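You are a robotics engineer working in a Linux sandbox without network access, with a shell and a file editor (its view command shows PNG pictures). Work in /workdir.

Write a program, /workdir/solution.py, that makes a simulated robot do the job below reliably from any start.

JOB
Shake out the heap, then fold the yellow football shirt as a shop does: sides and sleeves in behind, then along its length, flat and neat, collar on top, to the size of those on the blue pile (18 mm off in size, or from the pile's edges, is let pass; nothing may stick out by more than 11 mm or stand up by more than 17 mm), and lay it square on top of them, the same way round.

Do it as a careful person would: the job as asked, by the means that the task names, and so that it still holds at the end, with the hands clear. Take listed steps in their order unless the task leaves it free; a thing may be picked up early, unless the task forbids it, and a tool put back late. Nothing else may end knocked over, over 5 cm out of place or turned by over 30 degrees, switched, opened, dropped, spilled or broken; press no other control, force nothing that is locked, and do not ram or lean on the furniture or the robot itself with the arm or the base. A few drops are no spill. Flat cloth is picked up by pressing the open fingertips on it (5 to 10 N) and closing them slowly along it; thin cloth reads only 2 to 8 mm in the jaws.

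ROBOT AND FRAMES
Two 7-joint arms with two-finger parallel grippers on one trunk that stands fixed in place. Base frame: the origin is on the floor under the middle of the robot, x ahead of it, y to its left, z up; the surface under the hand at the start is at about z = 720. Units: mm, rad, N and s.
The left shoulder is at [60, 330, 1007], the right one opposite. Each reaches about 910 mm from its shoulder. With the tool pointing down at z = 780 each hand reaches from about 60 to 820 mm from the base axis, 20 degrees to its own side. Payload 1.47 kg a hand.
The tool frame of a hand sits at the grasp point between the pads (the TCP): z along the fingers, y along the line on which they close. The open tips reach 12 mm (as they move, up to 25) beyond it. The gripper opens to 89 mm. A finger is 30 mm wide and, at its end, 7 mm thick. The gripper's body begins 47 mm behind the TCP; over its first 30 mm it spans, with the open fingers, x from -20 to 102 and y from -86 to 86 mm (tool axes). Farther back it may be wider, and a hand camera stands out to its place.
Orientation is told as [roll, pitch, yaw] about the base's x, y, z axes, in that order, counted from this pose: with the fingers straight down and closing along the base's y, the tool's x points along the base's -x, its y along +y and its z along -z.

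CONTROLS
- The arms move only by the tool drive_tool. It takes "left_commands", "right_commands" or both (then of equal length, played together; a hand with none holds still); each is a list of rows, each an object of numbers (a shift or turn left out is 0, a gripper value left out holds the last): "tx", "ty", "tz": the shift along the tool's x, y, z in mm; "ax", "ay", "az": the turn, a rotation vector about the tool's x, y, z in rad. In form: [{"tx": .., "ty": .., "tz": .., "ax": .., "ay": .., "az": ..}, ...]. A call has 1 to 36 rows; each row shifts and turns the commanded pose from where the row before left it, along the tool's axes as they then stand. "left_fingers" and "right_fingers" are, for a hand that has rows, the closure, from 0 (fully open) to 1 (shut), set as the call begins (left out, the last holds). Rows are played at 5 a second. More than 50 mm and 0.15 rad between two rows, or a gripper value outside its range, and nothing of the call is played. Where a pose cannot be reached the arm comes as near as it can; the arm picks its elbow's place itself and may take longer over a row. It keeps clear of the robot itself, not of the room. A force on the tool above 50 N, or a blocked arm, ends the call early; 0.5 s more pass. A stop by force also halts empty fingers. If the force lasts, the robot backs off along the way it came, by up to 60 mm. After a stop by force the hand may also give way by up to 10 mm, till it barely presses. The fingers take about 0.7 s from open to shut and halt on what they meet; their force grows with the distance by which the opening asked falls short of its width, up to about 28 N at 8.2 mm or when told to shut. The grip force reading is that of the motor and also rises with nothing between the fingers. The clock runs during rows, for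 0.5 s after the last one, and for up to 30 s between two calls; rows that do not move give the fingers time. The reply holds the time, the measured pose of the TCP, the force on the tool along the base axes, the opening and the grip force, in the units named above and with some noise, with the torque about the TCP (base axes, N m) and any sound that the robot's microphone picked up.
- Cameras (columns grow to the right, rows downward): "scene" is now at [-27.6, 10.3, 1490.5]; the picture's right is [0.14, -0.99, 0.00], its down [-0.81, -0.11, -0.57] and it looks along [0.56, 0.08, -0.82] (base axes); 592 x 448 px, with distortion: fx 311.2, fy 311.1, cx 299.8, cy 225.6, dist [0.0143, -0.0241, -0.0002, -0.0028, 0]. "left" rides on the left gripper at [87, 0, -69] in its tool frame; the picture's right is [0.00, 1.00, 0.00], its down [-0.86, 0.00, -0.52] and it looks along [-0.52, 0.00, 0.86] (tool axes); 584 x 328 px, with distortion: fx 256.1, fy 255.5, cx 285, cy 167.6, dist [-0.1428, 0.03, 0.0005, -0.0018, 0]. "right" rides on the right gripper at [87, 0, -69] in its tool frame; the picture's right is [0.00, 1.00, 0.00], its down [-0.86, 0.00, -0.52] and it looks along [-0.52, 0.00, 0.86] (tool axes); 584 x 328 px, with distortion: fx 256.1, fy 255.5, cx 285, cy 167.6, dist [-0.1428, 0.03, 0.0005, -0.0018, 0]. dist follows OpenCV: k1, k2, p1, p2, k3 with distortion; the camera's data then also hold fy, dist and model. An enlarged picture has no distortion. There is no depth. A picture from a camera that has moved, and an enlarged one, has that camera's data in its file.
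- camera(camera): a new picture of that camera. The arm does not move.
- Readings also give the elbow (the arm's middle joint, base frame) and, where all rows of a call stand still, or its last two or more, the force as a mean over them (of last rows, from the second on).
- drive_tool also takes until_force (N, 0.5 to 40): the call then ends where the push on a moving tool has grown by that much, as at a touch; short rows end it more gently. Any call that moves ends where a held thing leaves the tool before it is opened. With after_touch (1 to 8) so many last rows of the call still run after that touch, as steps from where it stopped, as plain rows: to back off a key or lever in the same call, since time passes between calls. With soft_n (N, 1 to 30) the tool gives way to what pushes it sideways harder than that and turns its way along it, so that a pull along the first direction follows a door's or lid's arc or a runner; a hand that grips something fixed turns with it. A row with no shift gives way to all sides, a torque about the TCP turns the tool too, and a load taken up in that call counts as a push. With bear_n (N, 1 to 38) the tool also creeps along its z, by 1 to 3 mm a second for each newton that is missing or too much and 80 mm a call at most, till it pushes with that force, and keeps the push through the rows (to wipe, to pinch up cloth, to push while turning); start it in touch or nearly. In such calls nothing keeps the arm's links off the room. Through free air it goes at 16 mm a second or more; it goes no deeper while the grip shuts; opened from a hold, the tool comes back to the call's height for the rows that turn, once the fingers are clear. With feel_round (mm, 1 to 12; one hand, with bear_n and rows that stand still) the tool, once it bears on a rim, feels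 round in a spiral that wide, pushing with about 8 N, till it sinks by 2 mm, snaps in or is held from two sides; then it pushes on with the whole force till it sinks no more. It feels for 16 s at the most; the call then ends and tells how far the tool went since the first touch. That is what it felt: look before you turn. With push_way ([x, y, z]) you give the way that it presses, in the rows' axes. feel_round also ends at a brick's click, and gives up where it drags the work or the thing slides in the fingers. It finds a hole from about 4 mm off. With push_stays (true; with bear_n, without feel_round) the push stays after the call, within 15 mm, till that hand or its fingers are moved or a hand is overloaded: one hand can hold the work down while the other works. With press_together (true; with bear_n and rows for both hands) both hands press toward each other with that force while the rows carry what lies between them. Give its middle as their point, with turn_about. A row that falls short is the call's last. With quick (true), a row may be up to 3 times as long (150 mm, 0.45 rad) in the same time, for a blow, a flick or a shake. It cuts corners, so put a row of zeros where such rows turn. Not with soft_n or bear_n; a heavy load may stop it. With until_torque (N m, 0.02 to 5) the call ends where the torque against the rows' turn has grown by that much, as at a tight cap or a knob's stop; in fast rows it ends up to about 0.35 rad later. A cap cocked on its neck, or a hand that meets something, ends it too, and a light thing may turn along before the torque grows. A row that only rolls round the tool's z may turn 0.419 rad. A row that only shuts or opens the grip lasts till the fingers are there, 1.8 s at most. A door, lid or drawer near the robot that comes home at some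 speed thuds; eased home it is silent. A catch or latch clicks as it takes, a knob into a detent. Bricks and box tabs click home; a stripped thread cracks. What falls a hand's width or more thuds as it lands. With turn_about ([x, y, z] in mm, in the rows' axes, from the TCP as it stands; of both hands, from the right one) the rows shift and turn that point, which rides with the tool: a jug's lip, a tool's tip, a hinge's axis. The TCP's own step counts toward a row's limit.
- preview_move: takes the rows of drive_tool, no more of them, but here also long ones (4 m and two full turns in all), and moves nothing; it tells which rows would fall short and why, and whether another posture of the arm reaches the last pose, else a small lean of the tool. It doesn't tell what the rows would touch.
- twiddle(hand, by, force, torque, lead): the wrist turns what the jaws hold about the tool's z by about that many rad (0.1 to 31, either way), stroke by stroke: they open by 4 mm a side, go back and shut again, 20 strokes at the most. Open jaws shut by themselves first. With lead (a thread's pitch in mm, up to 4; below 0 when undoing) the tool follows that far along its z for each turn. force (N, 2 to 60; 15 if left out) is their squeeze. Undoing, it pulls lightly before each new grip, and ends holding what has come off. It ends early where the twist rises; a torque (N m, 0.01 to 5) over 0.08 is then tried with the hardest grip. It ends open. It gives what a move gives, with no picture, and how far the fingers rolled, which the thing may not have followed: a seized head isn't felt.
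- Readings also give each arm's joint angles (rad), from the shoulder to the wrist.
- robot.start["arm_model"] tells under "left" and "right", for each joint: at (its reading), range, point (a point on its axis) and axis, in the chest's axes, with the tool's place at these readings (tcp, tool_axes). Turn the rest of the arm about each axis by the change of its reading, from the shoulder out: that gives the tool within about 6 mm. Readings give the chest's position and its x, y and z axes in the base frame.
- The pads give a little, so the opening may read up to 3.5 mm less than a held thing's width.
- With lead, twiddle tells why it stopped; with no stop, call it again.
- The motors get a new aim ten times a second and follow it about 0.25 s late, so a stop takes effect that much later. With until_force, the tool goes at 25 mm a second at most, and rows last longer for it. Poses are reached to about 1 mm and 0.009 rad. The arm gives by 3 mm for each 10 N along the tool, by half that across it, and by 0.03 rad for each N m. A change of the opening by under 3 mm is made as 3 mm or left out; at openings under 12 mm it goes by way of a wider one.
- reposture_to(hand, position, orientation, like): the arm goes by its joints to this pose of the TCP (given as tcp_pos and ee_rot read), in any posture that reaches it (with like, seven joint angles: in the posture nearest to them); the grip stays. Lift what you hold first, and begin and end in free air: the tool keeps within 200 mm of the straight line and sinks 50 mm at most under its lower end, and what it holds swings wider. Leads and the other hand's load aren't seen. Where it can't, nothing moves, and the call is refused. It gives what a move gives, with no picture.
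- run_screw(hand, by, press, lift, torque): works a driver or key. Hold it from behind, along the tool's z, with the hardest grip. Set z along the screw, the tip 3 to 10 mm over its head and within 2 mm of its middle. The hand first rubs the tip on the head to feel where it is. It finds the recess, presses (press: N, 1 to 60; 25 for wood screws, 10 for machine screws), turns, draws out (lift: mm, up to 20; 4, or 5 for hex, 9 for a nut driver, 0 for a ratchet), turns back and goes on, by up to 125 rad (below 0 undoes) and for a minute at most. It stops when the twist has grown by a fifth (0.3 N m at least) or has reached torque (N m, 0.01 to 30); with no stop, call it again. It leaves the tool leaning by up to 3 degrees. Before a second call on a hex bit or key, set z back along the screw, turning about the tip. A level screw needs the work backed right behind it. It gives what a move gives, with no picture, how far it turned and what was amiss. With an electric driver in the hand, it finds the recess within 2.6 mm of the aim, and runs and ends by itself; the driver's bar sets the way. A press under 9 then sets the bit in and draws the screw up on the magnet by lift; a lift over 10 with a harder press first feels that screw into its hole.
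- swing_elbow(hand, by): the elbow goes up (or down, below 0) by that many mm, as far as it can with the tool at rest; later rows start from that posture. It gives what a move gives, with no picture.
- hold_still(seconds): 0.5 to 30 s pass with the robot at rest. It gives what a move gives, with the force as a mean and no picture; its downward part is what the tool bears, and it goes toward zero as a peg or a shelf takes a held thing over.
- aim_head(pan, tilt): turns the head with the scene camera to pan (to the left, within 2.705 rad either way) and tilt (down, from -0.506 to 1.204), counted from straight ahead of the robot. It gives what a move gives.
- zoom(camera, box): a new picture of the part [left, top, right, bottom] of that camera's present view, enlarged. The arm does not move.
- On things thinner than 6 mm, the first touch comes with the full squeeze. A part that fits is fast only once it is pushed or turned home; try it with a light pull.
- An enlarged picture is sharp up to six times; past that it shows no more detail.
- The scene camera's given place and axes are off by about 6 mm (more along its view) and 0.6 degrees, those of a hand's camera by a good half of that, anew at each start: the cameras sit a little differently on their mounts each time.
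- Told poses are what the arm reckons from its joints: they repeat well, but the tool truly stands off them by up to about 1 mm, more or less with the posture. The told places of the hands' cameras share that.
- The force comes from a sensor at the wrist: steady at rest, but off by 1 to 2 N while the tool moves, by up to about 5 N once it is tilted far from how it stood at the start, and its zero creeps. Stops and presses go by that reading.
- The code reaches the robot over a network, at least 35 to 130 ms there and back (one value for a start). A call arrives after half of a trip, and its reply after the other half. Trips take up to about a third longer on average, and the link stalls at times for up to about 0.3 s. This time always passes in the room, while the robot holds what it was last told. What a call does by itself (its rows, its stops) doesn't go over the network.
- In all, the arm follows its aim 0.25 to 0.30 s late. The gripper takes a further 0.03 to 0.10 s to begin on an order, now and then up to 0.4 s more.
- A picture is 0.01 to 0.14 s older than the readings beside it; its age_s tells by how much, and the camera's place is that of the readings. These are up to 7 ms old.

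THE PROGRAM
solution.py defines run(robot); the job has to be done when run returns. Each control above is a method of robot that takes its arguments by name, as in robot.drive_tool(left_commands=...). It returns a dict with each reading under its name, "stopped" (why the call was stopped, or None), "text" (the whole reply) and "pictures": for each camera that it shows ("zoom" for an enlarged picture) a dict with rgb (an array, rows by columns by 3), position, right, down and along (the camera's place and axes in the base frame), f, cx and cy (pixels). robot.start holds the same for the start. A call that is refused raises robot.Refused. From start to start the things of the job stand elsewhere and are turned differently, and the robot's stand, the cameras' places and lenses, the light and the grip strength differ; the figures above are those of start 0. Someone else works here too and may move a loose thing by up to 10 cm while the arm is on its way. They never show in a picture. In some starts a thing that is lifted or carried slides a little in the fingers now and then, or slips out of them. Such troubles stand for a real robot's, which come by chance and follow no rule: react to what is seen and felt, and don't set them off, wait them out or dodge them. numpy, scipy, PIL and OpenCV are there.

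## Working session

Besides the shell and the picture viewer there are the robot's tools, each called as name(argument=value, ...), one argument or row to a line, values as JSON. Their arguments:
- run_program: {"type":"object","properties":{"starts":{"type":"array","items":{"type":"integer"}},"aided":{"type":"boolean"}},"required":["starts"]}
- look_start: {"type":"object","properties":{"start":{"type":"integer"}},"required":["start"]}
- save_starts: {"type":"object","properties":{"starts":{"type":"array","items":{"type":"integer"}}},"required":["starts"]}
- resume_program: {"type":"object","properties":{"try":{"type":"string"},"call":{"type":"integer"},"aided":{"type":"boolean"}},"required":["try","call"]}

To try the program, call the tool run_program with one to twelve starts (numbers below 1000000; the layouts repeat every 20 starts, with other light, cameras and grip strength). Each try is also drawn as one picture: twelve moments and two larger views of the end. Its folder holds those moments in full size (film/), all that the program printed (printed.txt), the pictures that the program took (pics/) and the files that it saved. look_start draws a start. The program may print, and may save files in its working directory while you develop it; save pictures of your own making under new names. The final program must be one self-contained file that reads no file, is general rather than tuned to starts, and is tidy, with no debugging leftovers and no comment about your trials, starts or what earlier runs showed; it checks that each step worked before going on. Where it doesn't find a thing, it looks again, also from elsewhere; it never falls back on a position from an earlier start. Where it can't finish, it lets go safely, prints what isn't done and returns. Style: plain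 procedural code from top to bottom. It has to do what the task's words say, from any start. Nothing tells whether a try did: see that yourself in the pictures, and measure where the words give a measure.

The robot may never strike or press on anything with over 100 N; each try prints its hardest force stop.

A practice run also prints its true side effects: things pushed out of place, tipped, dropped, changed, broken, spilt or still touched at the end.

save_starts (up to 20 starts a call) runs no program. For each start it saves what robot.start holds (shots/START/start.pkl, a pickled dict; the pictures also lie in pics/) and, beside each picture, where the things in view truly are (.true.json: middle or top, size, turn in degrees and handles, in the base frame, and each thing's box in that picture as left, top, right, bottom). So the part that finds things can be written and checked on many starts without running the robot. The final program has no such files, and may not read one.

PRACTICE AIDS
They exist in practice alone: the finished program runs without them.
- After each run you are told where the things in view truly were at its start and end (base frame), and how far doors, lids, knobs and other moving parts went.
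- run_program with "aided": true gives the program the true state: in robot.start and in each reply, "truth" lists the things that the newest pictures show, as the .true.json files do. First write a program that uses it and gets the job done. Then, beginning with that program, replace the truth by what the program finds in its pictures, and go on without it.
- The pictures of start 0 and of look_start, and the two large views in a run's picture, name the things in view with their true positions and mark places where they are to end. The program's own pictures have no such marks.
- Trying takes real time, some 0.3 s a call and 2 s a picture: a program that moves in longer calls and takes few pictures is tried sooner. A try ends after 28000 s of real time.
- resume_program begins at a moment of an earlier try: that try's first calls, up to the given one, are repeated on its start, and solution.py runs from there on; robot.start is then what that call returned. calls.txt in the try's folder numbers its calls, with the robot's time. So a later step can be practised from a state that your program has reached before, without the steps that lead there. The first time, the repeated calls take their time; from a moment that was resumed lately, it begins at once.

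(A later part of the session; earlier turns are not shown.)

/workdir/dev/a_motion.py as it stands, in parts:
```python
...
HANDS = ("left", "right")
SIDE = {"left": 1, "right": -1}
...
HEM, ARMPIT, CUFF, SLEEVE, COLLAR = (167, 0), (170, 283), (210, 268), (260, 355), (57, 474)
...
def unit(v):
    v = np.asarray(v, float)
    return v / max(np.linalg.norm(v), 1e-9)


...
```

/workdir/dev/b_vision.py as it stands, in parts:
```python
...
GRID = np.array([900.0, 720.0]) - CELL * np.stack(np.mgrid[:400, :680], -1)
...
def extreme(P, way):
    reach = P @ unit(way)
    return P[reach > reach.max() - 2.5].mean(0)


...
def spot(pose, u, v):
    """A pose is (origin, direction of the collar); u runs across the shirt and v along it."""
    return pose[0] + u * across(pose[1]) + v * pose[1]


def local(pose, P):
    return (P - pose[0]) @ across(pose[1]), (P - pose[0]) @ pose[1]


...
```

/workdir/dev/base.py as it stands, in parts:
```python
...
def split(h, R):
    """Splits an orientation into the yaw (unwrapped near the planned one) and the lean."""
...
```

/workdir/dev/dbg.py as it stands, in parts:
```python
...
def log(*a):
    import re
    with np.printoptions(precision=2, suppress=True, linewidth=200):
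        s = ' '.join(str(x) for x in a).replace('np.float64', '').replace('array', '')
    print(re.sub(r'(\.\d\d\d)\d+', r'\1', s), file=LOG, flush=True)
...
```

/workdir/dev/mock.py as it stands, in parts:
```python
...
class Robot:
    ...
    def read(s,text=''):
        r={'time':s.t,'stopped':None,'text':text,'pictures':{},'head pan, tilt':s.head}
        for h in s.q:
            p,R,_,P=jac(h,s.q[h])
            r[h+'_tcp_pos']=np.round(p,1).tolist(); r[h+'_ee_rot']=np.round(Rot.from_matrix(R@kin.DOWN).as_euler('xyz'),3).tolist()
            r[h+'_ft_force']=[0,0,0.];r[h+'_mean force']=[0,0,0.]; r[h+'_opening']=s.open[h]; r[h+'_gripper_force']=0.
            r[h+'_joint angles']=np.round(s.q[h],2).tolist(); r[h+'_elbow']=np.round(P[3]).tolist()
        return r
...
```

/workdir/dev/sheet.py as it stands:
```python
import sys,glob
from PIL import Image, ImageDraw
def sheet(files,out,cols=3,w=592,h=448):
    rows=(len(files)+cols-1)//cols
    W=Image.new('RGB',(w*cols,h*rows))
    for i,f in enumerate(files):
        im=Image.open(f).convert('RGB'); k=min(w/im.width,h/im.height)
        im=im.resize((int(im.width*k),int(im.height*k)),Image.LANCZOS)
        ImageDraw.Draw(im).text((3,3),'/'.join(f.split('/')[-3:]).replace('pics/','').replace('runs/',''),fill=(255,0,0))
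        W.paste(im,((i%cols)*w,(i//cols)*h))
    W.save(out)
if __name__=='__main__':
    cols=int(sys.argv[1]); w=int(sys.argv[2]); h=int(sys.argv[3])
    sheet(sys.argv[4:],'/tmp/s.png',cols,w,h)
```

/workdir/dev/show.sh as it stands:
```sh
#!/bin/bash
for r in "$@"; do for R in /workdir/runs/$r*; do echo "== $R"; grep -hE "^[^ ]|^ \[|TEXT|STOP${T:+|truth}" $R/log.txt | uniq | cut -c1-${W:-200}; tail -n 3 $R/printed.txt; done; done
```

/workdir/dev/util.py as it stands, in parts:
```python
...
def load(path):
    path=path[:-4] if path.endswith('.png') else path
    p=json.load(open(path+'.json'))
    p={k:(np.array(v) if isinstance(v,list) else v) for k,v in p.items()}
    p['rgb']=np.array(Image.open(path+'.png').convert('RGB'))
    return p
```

resume_program(
  try="026_start0",
  call=55,
  aided=true,
)

```text
start 0: the program ran to its end; ended at 170 s after 33 calls; force stops 1, the hardest at 50 N; side effects: none; picture: runs/036_start0/film.png
truly, at the start (base frame, mm): yellow football shirt middle [451.0, 50.0, 755.0], its own corners (two of the hem, then the upper outer ends) [[532.0, 45.0, 722.0], [456.0, 27.0, 721.0], [434.0, 148.0, 721.0], [512.0, -23.0, 723.0]], the middle of its top edge [360.0, 103.0, 721.0], 17% lying open; folded blue shirt middle [477.0, -218.0, 751.0], turned -115.0 degrees; folded blue shirt middle [471.0, -220.0, 730.0], turned -118.0 degrees
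truly, at the end (base frame, mm): yellow football shirt middle [493.0, 255.0, 726.0], its own corners (two of the hem, then the upper outer ends) [[673.0, 12.0, 722.0], [337.0, 31.0, 722.0], [243.0, 370.0, 729.0], [733.0, 302.0, 728.0]], the middle of its top edge [493.0, 452.0, 722.0], 86% lying open; folded blue shirt middle [477.0, -218.0, 751.0], turned -115.0 degrees; folded blue shirt middle [471.0, -220.0, 730.0], turned -118.0 degrees
```

```bash
cd /workdir/dev; T=1 ./show.sh 036; python3 sheet.py 2 900 670 ../runs/036_start0/m0[23].png
```

```text
== /workdir/runs/036_start0
        truth [[350.0, 437.0, 722.0], [351.0, 89.0, 731.0], [654.0, 1.0, 736.0], [650.0, 518.0, 737.0]] neck [579.0, 259.0, 726.0] open 0.71 top 746.0
look 1 call 3 t 106.0
True 5.6 4.3
width 538
        truth [[668.0, -1.0, 722.0], [338.0, 24.0, 722.0], [239.0, 255.0, 733.0], [767.0, 265.0, 728.0]] neck [499.0, 341.0, 722.0] open 0.69 top 749.0
look 2 call 22 t 147.0
pose (([493.03,   4.91]), ([0.03, 1.  ])) ((0.611), (351.097))
  #24 t=152.8 r=169 drive_tool {'left_commands': 1, 'right_commands': 1} STOP stopped in row 1 (right hand): the force on the tool passed its limit at 50 N (the readings are from after the stop); the 
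False 0.0 3.6
        truth [[673.0, 12.0, 722.0], [337.0, 31.0, 722.0], [243.0, 370.0, 729.0], [733.0, 302.0, 728.0]] neck [493.0, 452.0, 722.0] open 0.86 top 761.0
look 3 call 33 t 170.3
pose (([495.06,  11.91]), ([0.01, 1.  ])) ((-68.795), (464.132)) 153688
```

View /tmp/s.png

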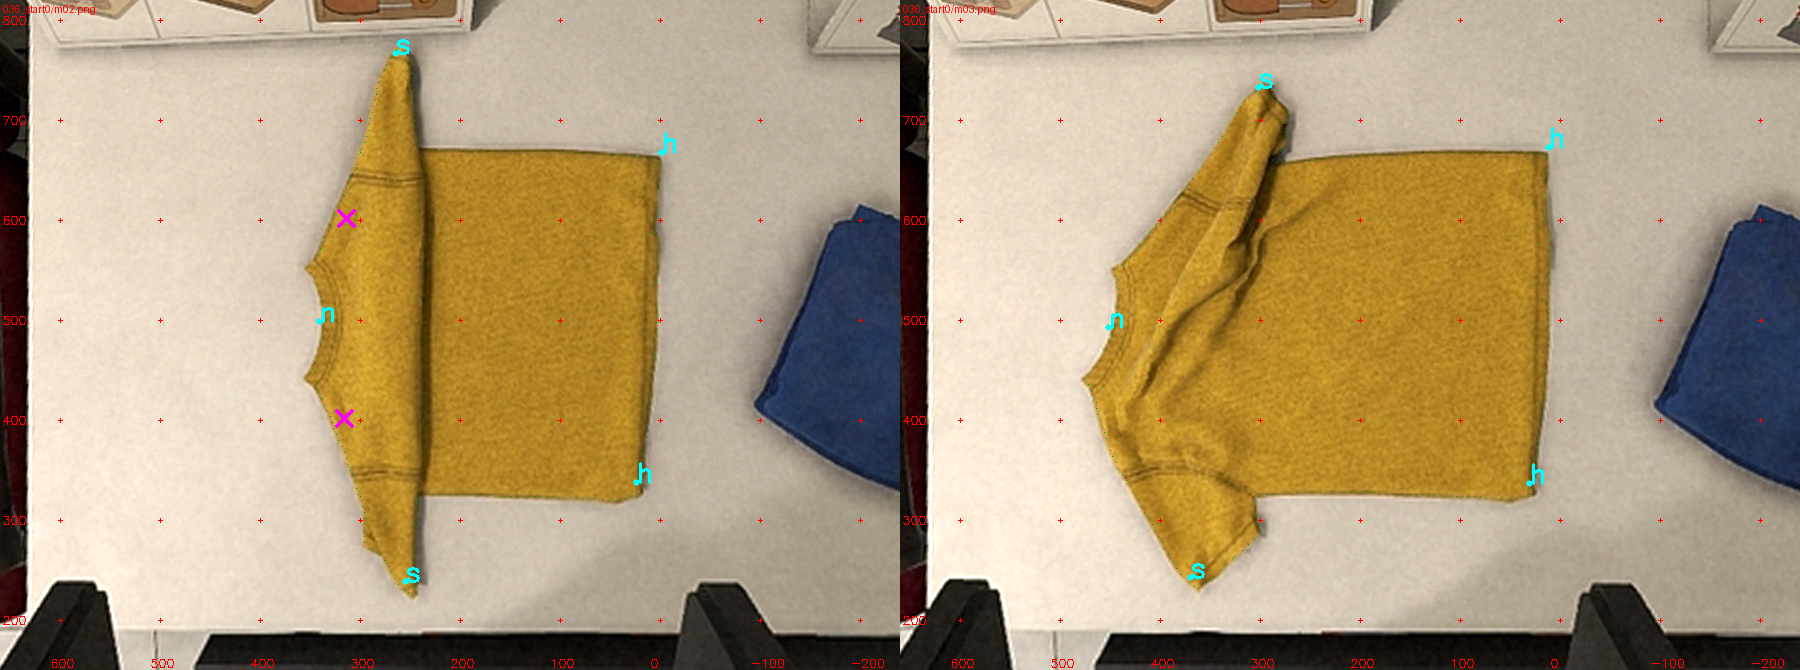

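```bash
cd /workdir/dev; grep -A2 -E "#(2[3-7]) " ../runs/036_start0/log.txt | cut -c1-420
```

```text
  #23 t=151.7 r=164 drive_tool {'left_fingers': 0.62, 'right_fingers': 0.62, 'left_commands': 8, 'right_commands': 8, 'quick': True} 
        l [600.8, 312.7, 791.3] [0.002, -0.006, 3.119] F [0.2, -0.1, -0.1] o 33.6 q [0.175, 0.482, -0.154, 1.939, 0.11, 0.733, -0.066] e [240.1, 306.2, 1242.8]
        r [388.9, 315.0, 786.3] [0.003, 0.44, 3.114] F [0.1, 0.0, -0.5] o 34.4 q [1.007, 1.068, 0.379, 1.042, -0.873, 1.073, 1.642] e [192.8, -83.1, 1104.8]
  #24 t=152.8 r=169 drive_tool {'left_commands': 1, 'right_commands': 1} STOP stopped in row 1 (right hand): the force on the tool passed its limit at 50 N (the readings are from after the stop); the commanded pose is now the me
        l [598.7, 312.5, 750.9] [0.003, -0.014, 3.119] F [0.5, 0.1, 0.3] o 33.6 q [0.162, 0.564, -0.138, 1.943, 0.127, 0.656, -0.079] e [258.9, 304.9, 1226.8]
        r [390.2, 315.1, 752.5] [0.01, 0.442, 3.114] F [0.2, 0.3, 1.8] o 34.4 q [1.023, 1.136, 0.356, 1.009, -0.883, 1.044, 1.656] e [194.1, -75.9, 1085.9]
  #25 t=154.0 r=175 drive_tool {'left_commands': 3, 'right_commands': 3, 'bear_n': 6} 
        l [600.0, 312.2, 749.2] [0.005, -0.011, 3.117] F [-1.8, 0.2, 5.8] o 34.0 q [0.159, 0.571, -0.134, 1.939, 0.131, 0.649, -0.084] e [260.9, 304.9, 1226.0]
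        r [390.2, 315.4, 751.6] [0.009, 0.442, 3.114] F [-0.6, -0.1, 5.8] o 34.4 q [1.023, 1.138, 0.354, 1.009, -0.883, 1.04, 1.658] e [194.1, -76.0, 1084.9]
  #26 t=156.5 r=192 drive_tool {'left_fingers': 1.0, 'right_fingers': 1.0, 'left_commands': 2, 'right_commands': 2, 'bear_n': 6} 
        l [600.8, 311.3, 748.2] [0.002, -0.007, 3.116] F [-1.0, -1.4, 6.3] o 0.0 q [0.162, 0.574, -0.136, 1.939, 0.126, 0.646, -0.079] e [261.0, 304.1, 1224.9]
        r [392.0, 315.5, 751.5] [0.005, 0.445, 3.112] F [0.3, -0.3, 5.8] o 3.6 q [1.021, 1.138, 0.353, 1.011, -0.885, 1.033, 1.66] e [194.1, -76.0, 1084.9]
--
  #27 t=160.5 r=217 drive_tool {'left_commands': 13, 'right_commands': 13} 
        l [594.0, 442.0, 749.5] [-0.004, -0.005, -3.138] F [-0.2, -0.1, -0.1] o 0.0 q [-0.042, 0.583, -0.173, 1.922, 0.15, 0.653, -0.304] e [264.0, 348.0, 1222.9]
        r [392.3, 422.7, 747.6] [-0.745, 0.178, 3.074] F [0.3, -1.2, 5.2] o 3.2 q [0.841, 1.339, 0.485, 1.0, -0.766, 0.168, 1.503] e [238.9, -93.0, 1029.1]
```

```bash
cd /workdir/dev; ls ../runs/025_start0 ../runs/023_start0| tr '\n' ' '; grep truth ../runs/025_start0/log.txt | tail -1; python3 sheet.py 3 660 480 ../runs/023_start0/[cm]*.png ../runs/025_start0/c_*.png
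```

```text
../runs/023_start0: c_free.png c_half.png c_halfheld.png calls.txt film film.png log.txt m01_far.png m02_near.png m03_half.png pics printed.txt solution.py v01_far.png v02_near.png v03_half.png  ../runs/025_start0: c_end.png c_hang.png c_hang0.png c_laid.png c_top.png calls.txt film film.png log.txt m01_half.png pics printed.txt solution.py v01_half.png         truth [[586.0, -197.0, 773.0], [499.0, -338.0, 772.0], [494.0, -220.0, 766.0], [489.0, -254.0, 785.0]] neck [572.0, -265.0, 763.0] open 0.3 top 798.0
```

View /tmp/s.png

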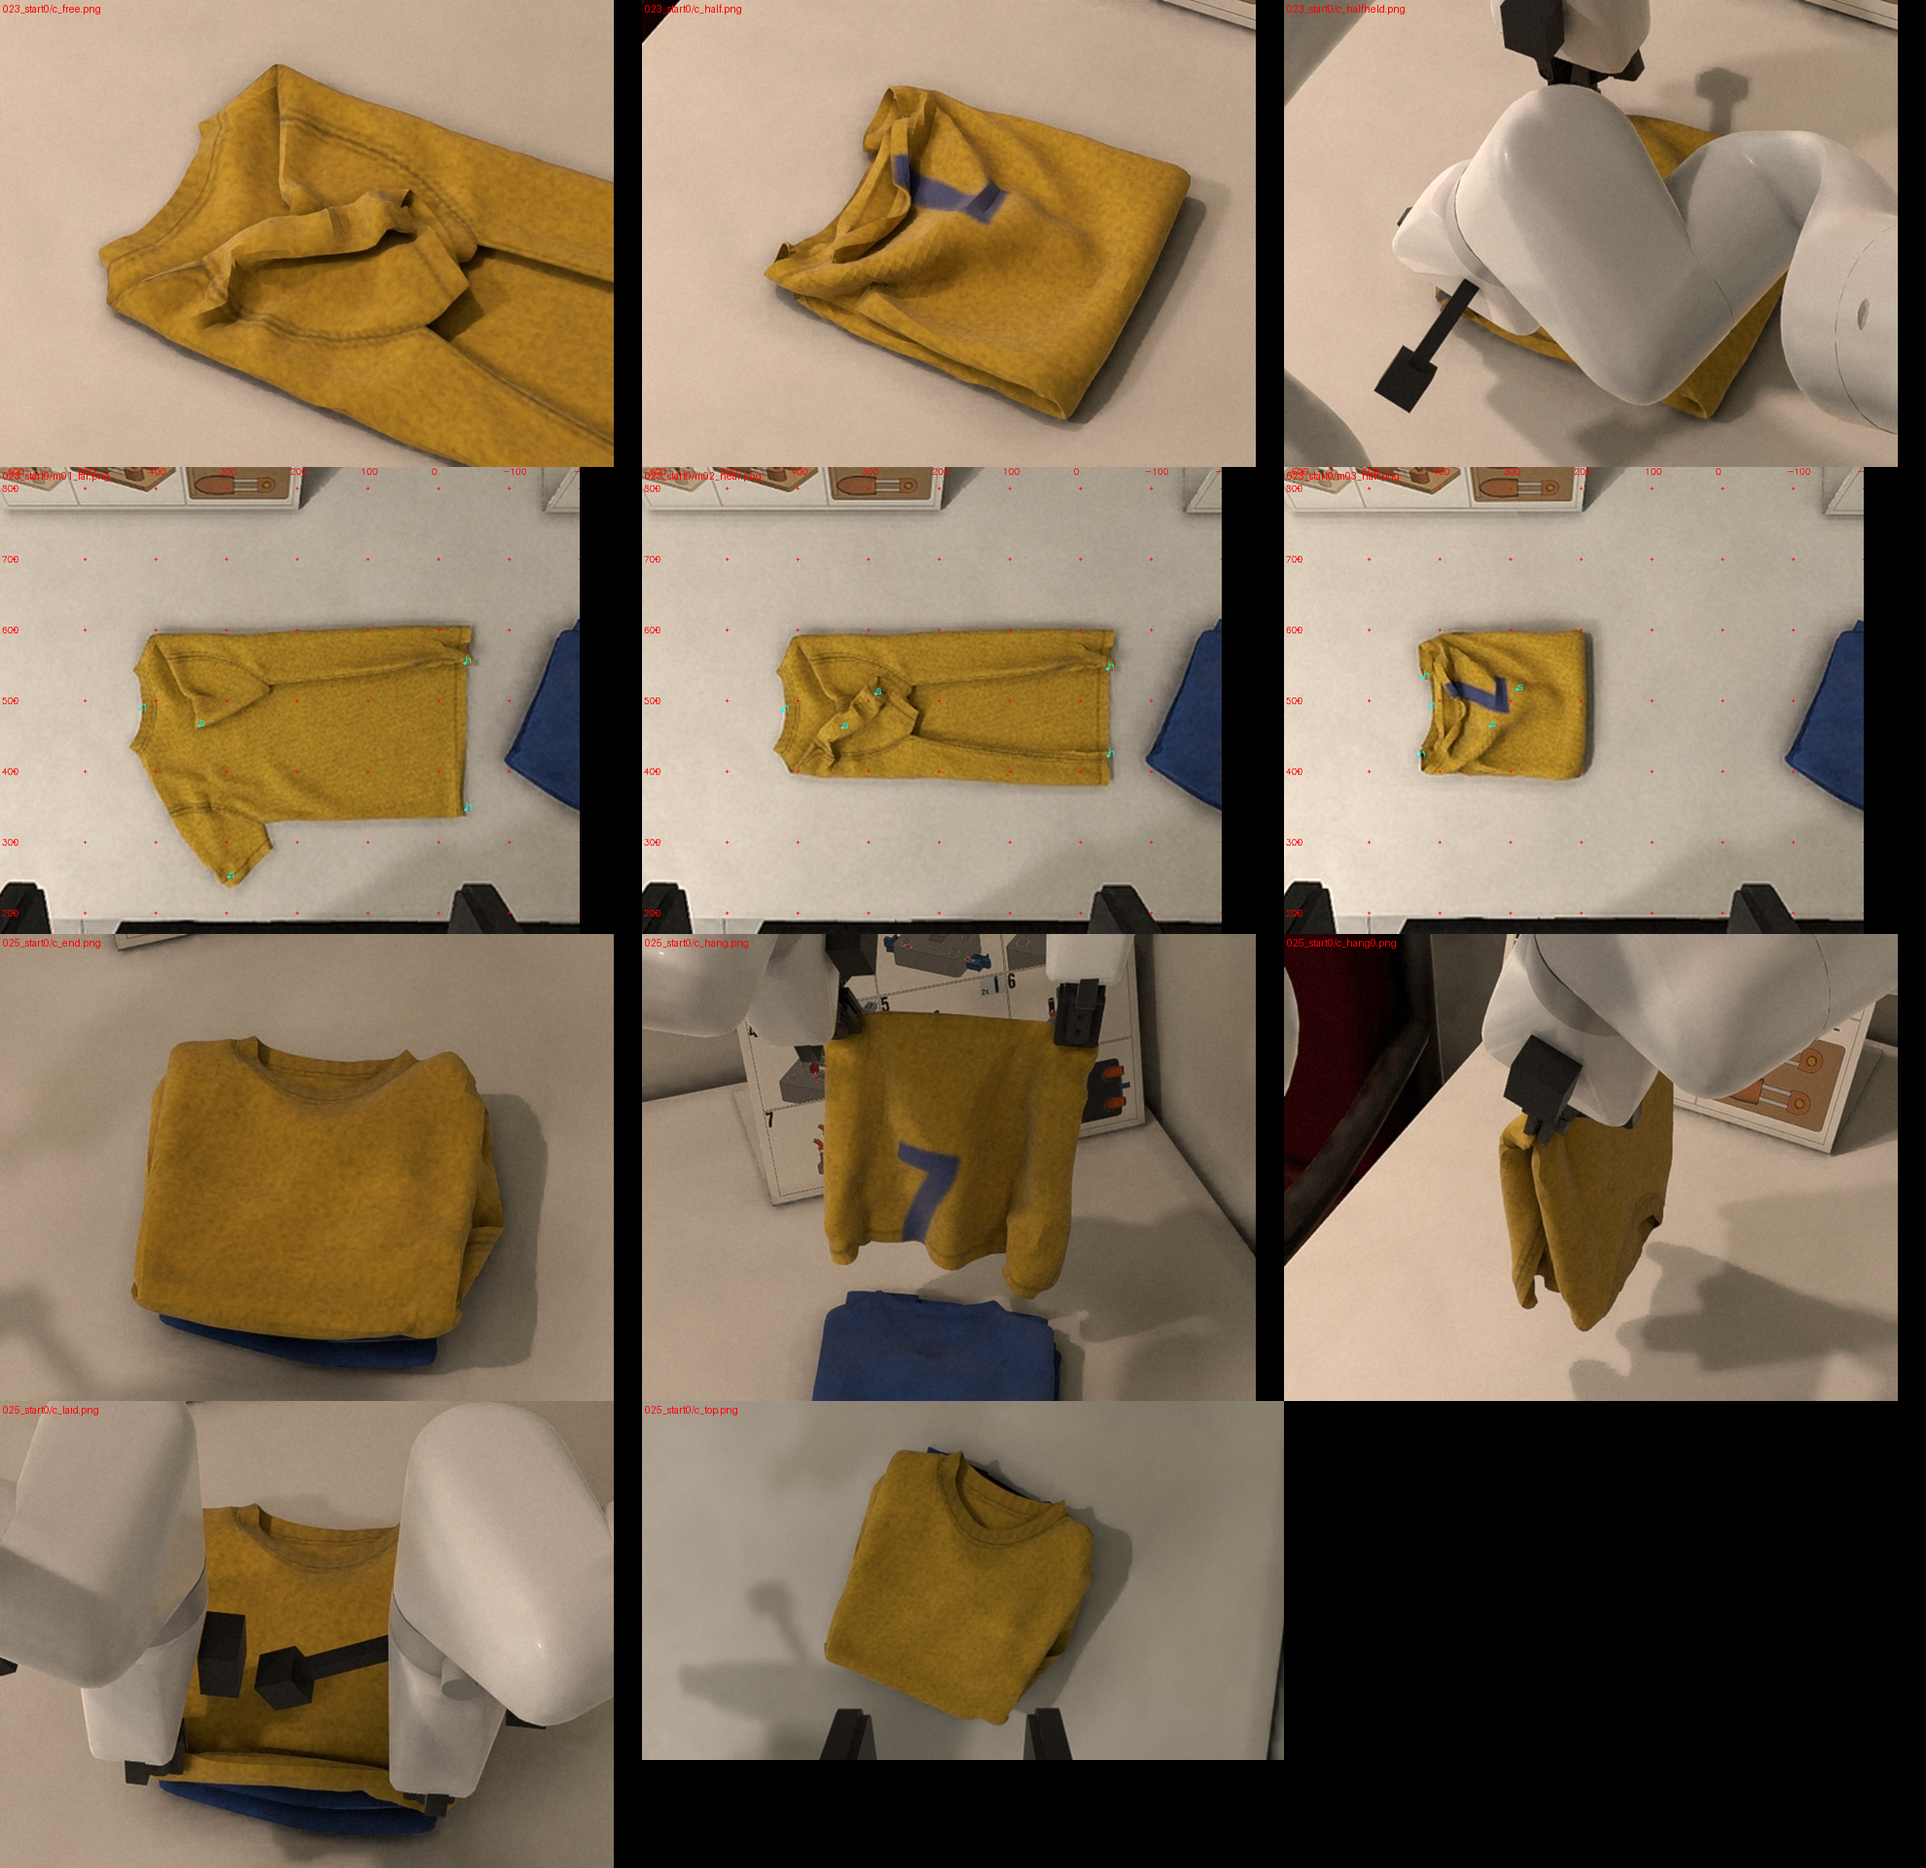

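```bash
cd /workdir/dev; cat > fit_dev.py <<'EOF'
exec(open('a_motion.py').read()); exec(open('b_vision.py').read())
HALF = np.array([(0, 0), HEM, ARMPIT, CUFF, SLEEVE, (152, 424), COLLAR, (0, 457)], float)
OUTLINE = np.vstack([HALF, HALF[-2:0:-1] * [-1, 1]])
# Sleeve tips and hem corners, each with the way in which it points.
CORNERS = {(name, side): (np.array([side * p[0], p[1]], float), unit([side * way[0], way[1]]))
           for name, p, way in (("sleeve", SLEEVE, (1, 0.25)), ("hem", HEM, (1, -1))) for side in (1, -1)}


def folded_corners(mask, ends):
    """Fits the shirt's outline, folded over the line between the two ends, to the mask.

    Gives the quality of the fit, the corners that were held, and the places of the corners that lie free."""
    line, span, cell = (ends["right"], unit(ends["left"] - ends["right"])), np.linalg.norm(ends["left"] - ends["right"]), 7

    def cells(u, v):
        return np.round(np.stack([v, u], -1) / cell).astype(np.int32) + 20

    def middle(image):
        return np.argwhere(image).mean(0)

    u, v = local(line, GRID[mask])
    seen = np.zeros((110, 130), bool)
    seen[tuple(np.clip(cells(-u, v), 0, [129, 109]).T[::-1])] = True
    rim = np.vstack([np.linspace(a, b, int(np.linalg.norm(b - a) / 40) + 1, endpoint=False)
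                     for a, b in zip(OUTLINE, np.roll(OUTLINE, -1, 0))])
    best = (0, None, None, None)
    for a, b in ((a, b) for a in rim[rim[:, 0] >= 0] for b in rim if abs(np.linalg.norm(b - a) - span) < 45):
        crease = (a, unit(b - a))
        u, v = local(crease, OUTLINE)
        shape = np.zeros(seen.shape, np.uint8)
        for side in (1, -1):
            cv2.fillPoly(shape, [cells(side * u, v)], 1)
        shape[:20] = 0
        shift = np.clip(np.round(middle(seen) - middle(shape)), -4, 4).astype(int)
        moved = np.roll(shape > 0, shift, (0, 1))
        quality = (moved & seen).sum() / (moved | seen).sum()
        if quality > best[0]:
            best = (quality, crease, shift * cell, shape, (a, b))
    quality, crease, shift, shape = best[:4]
    held, free = set(), {}
    for name, (p, way) in CORNERS.items() if quality else ():
        (u, u2), (v, v2) = local(crease, np.array([p, p + 30 * way]))
        if min(np.linalg.norm(p - q) for q in best[4]) < 60:
            held.add(name)
        elif shape[tuple(cells(abs(u2), v2)[::-1])]:
            continue
        place, ahead = (spot(line, -abs(i) - shift[0], j + shift[1]) for i, j in ((u, v), (u2, v2)))
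        near = GRID[mask][np.linalg.norm(GRID[mask] - place, axis=1) < 70]
        if len(near):
            free[name] = extreme(near, ahead - place)
    return quality, held, free, best[4]

if __name__ == '__main__':
    import glob, re, time
    from PIL import Image
    np.set_printoptions(precision=0, suppress=True)
    out = []
    for d in sorted(glob.glob('../runs/026_*')) + ['../runs/033_start0']:
        L = open(d + '/log.txt').read().split('\n'); pend = False
        for i, l in enumerate(L):
            if l.startswith('diagonal') or (l.startswith('width 570')): pend = float(l.split()[1])
            if l.startswith('look') and pend:
                k = int(l.split()[1]); pend = False
                mask = np.load(d + '/k%02d.npz' % k)['mask']; P = GRID[mask]
                ends = {h: extreme(P[P[:, 0] > 620], [0.4, SIDE[h]]) for h in HANDS}
                t0 = time.process_time()
                q, held, free, ab = folded_corners(mask, ends)
                print(d[8:], k, 'q %.2f' % q, 'span %.0f' % np.linalg.norm(ends['left'] - ends['right']), ab, held, list(free), '%.2fs' % (time.process_time() - t0))
                im = np.array(Image.open(d + '/m%02d.png' % k))
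                for n, p in free.items():
                    c = (int(660 - p[1]), int(820 - p[0]))
                    cv2.circle(im, c, 16, (255, 0, 0) if n[0] == 'sleeve' else (0, 0, 255), 4)
                out.append(cv2.resize(im, (360, 268), interpolation=cv2.INTER_AREA))
    while len(out) % 5: out.append(out[0] * 0)
    Image.fromarray(np.vstack([np.hstack(out[i:i + 5]) for i in range(0, len(out), 5)])).save('/tmp/s.png')
EOF
python3 fit_dev.py
```

```text
026_start0 5 q 0.94 span 525 (array([243., 326.]), array([-243.,  326.])) {('sleeve', -1), ('sleeve', 1)} [('sleeve', 1), ('sleeve', -1), ('hem', 1), ('hem', -1)] 0.06s
026_start0 7 q 0.92 span 561 (array([167.,  35.]), array([-260.,  355.])) {('sleeve', -1), ('hem', 1)} [('sleeve', 1), ('sleeve', -1), ('hem', 1)] 0.03s
026_start0 11 q 0.93 span 551 (array([233., 372.]), array([-167.,   35.])) {('hem', -1), ('sleeve', 1)} [('sleeve', 1), ('sleeve', -1), ('hem', -1)] 0.04s
026_start13 8 q 0.91 span 565 (array([167.,  35.]), array([-233.,  372.])) {('sleeve', -1), ('hem', 1)} [('sleeve', 1), ('sleeve', -1), ('hem', 1)] 0.03s
026_start14 4 q 0.93 span 553 (array([167.,   0.]), array([-260.,  355.])) {('sleeve', -1), ('hem', 1)} [('sleeve', 1), ('sleeve', -1), ('hem', 1)] 0.04s
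026_start17 4 q 0.83 span 569 (array([167.,  35.]), array([-260.,  355.])) {('sleeve', -1), ('hem', 1)} [('sleeve', 1), ('sleeve', -1), ('hem', 1)] 0.03s
026_start17 7 q 0.92 span 539 (array([243., 326.]), array([-260.,  355.])) {('sleeve', -1), ('sleeve', 1)} [('sleeve', 1), ('sleeve', -1), ('hem', 1), ('hem', -1)] 0.05s
026_start17 9 q 0.86 span 545 (array([ 89., 457.]), array([-167.,    0.])) {('hem', -1)} [('sleeve', 1), ('sleeve', -1), ('hem', 1), ('hem', -1)] 0.04s
026_start17 11 q 0.92 span 525 (array([233., 372.]), array([-260.,  355.])) {('sleeve', -1), ('sleeve', 1)} [('sleeve', 1), ('sleeve', -1), ('hem', 1), ('hem', -1)] 0.07s
026_start3 4 q 0.92 span 528 (array([120., 441.]), array([-167.,   35.])) {('hem', -1)} [('sleeve', 1), ('sleeve', -1), ('hem', 1), ('hem', -1)] 0.06s
026_start4 4 q 0.91 span 571 (array([206., 390.]), array([-167.,    0.])) {('hem', -1)} [('sleeve', 1), ('sleeve', -1), ('hem', -1)] 0.03s
026_start4 6 q 0.92 span 528 (array([233., 372.]), array([-260.,  355.])) {('sleeve', -1), ('sleeve', 1)} [('sleeve', 1), ('sleeve', -1), ('hem', 1), ('hem', -1)] 0.07s
026_start9 6 q 0.91 span 537 (array([260., 355.]), array([-167.,   35.])) {('hem', -1), ('sleeve', 1)} [('sleeve', 1), ('sleeve', -1), ('hem', -1)] 0.05s
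026_start9 8 q 0.89 span 557 (array([167.,  35.]), array([-260.,  355.])) {('sleeve', -1), ('hem', 1)} [('sleeve', 1), ('sleeve', -1), ('hem', 1)] 0.04s
026_start9 12 q 0.94 span 555 (array([134.,   0.]), array([-233.,  372.])) {('sleeve', -1), ('hem', 1)} [('sleeve', 1), ('sleeve', -1), ('hem', 1)] 0.04s
033_start0 4 q 0.92 span 560 (array([167.,  35.]), array([-233.,  372.])) {('sleeve', -1), ('hem', 1)} [('sleeve', 1), ('sleeve', -1), ('hem', 1)] 0.03s
```

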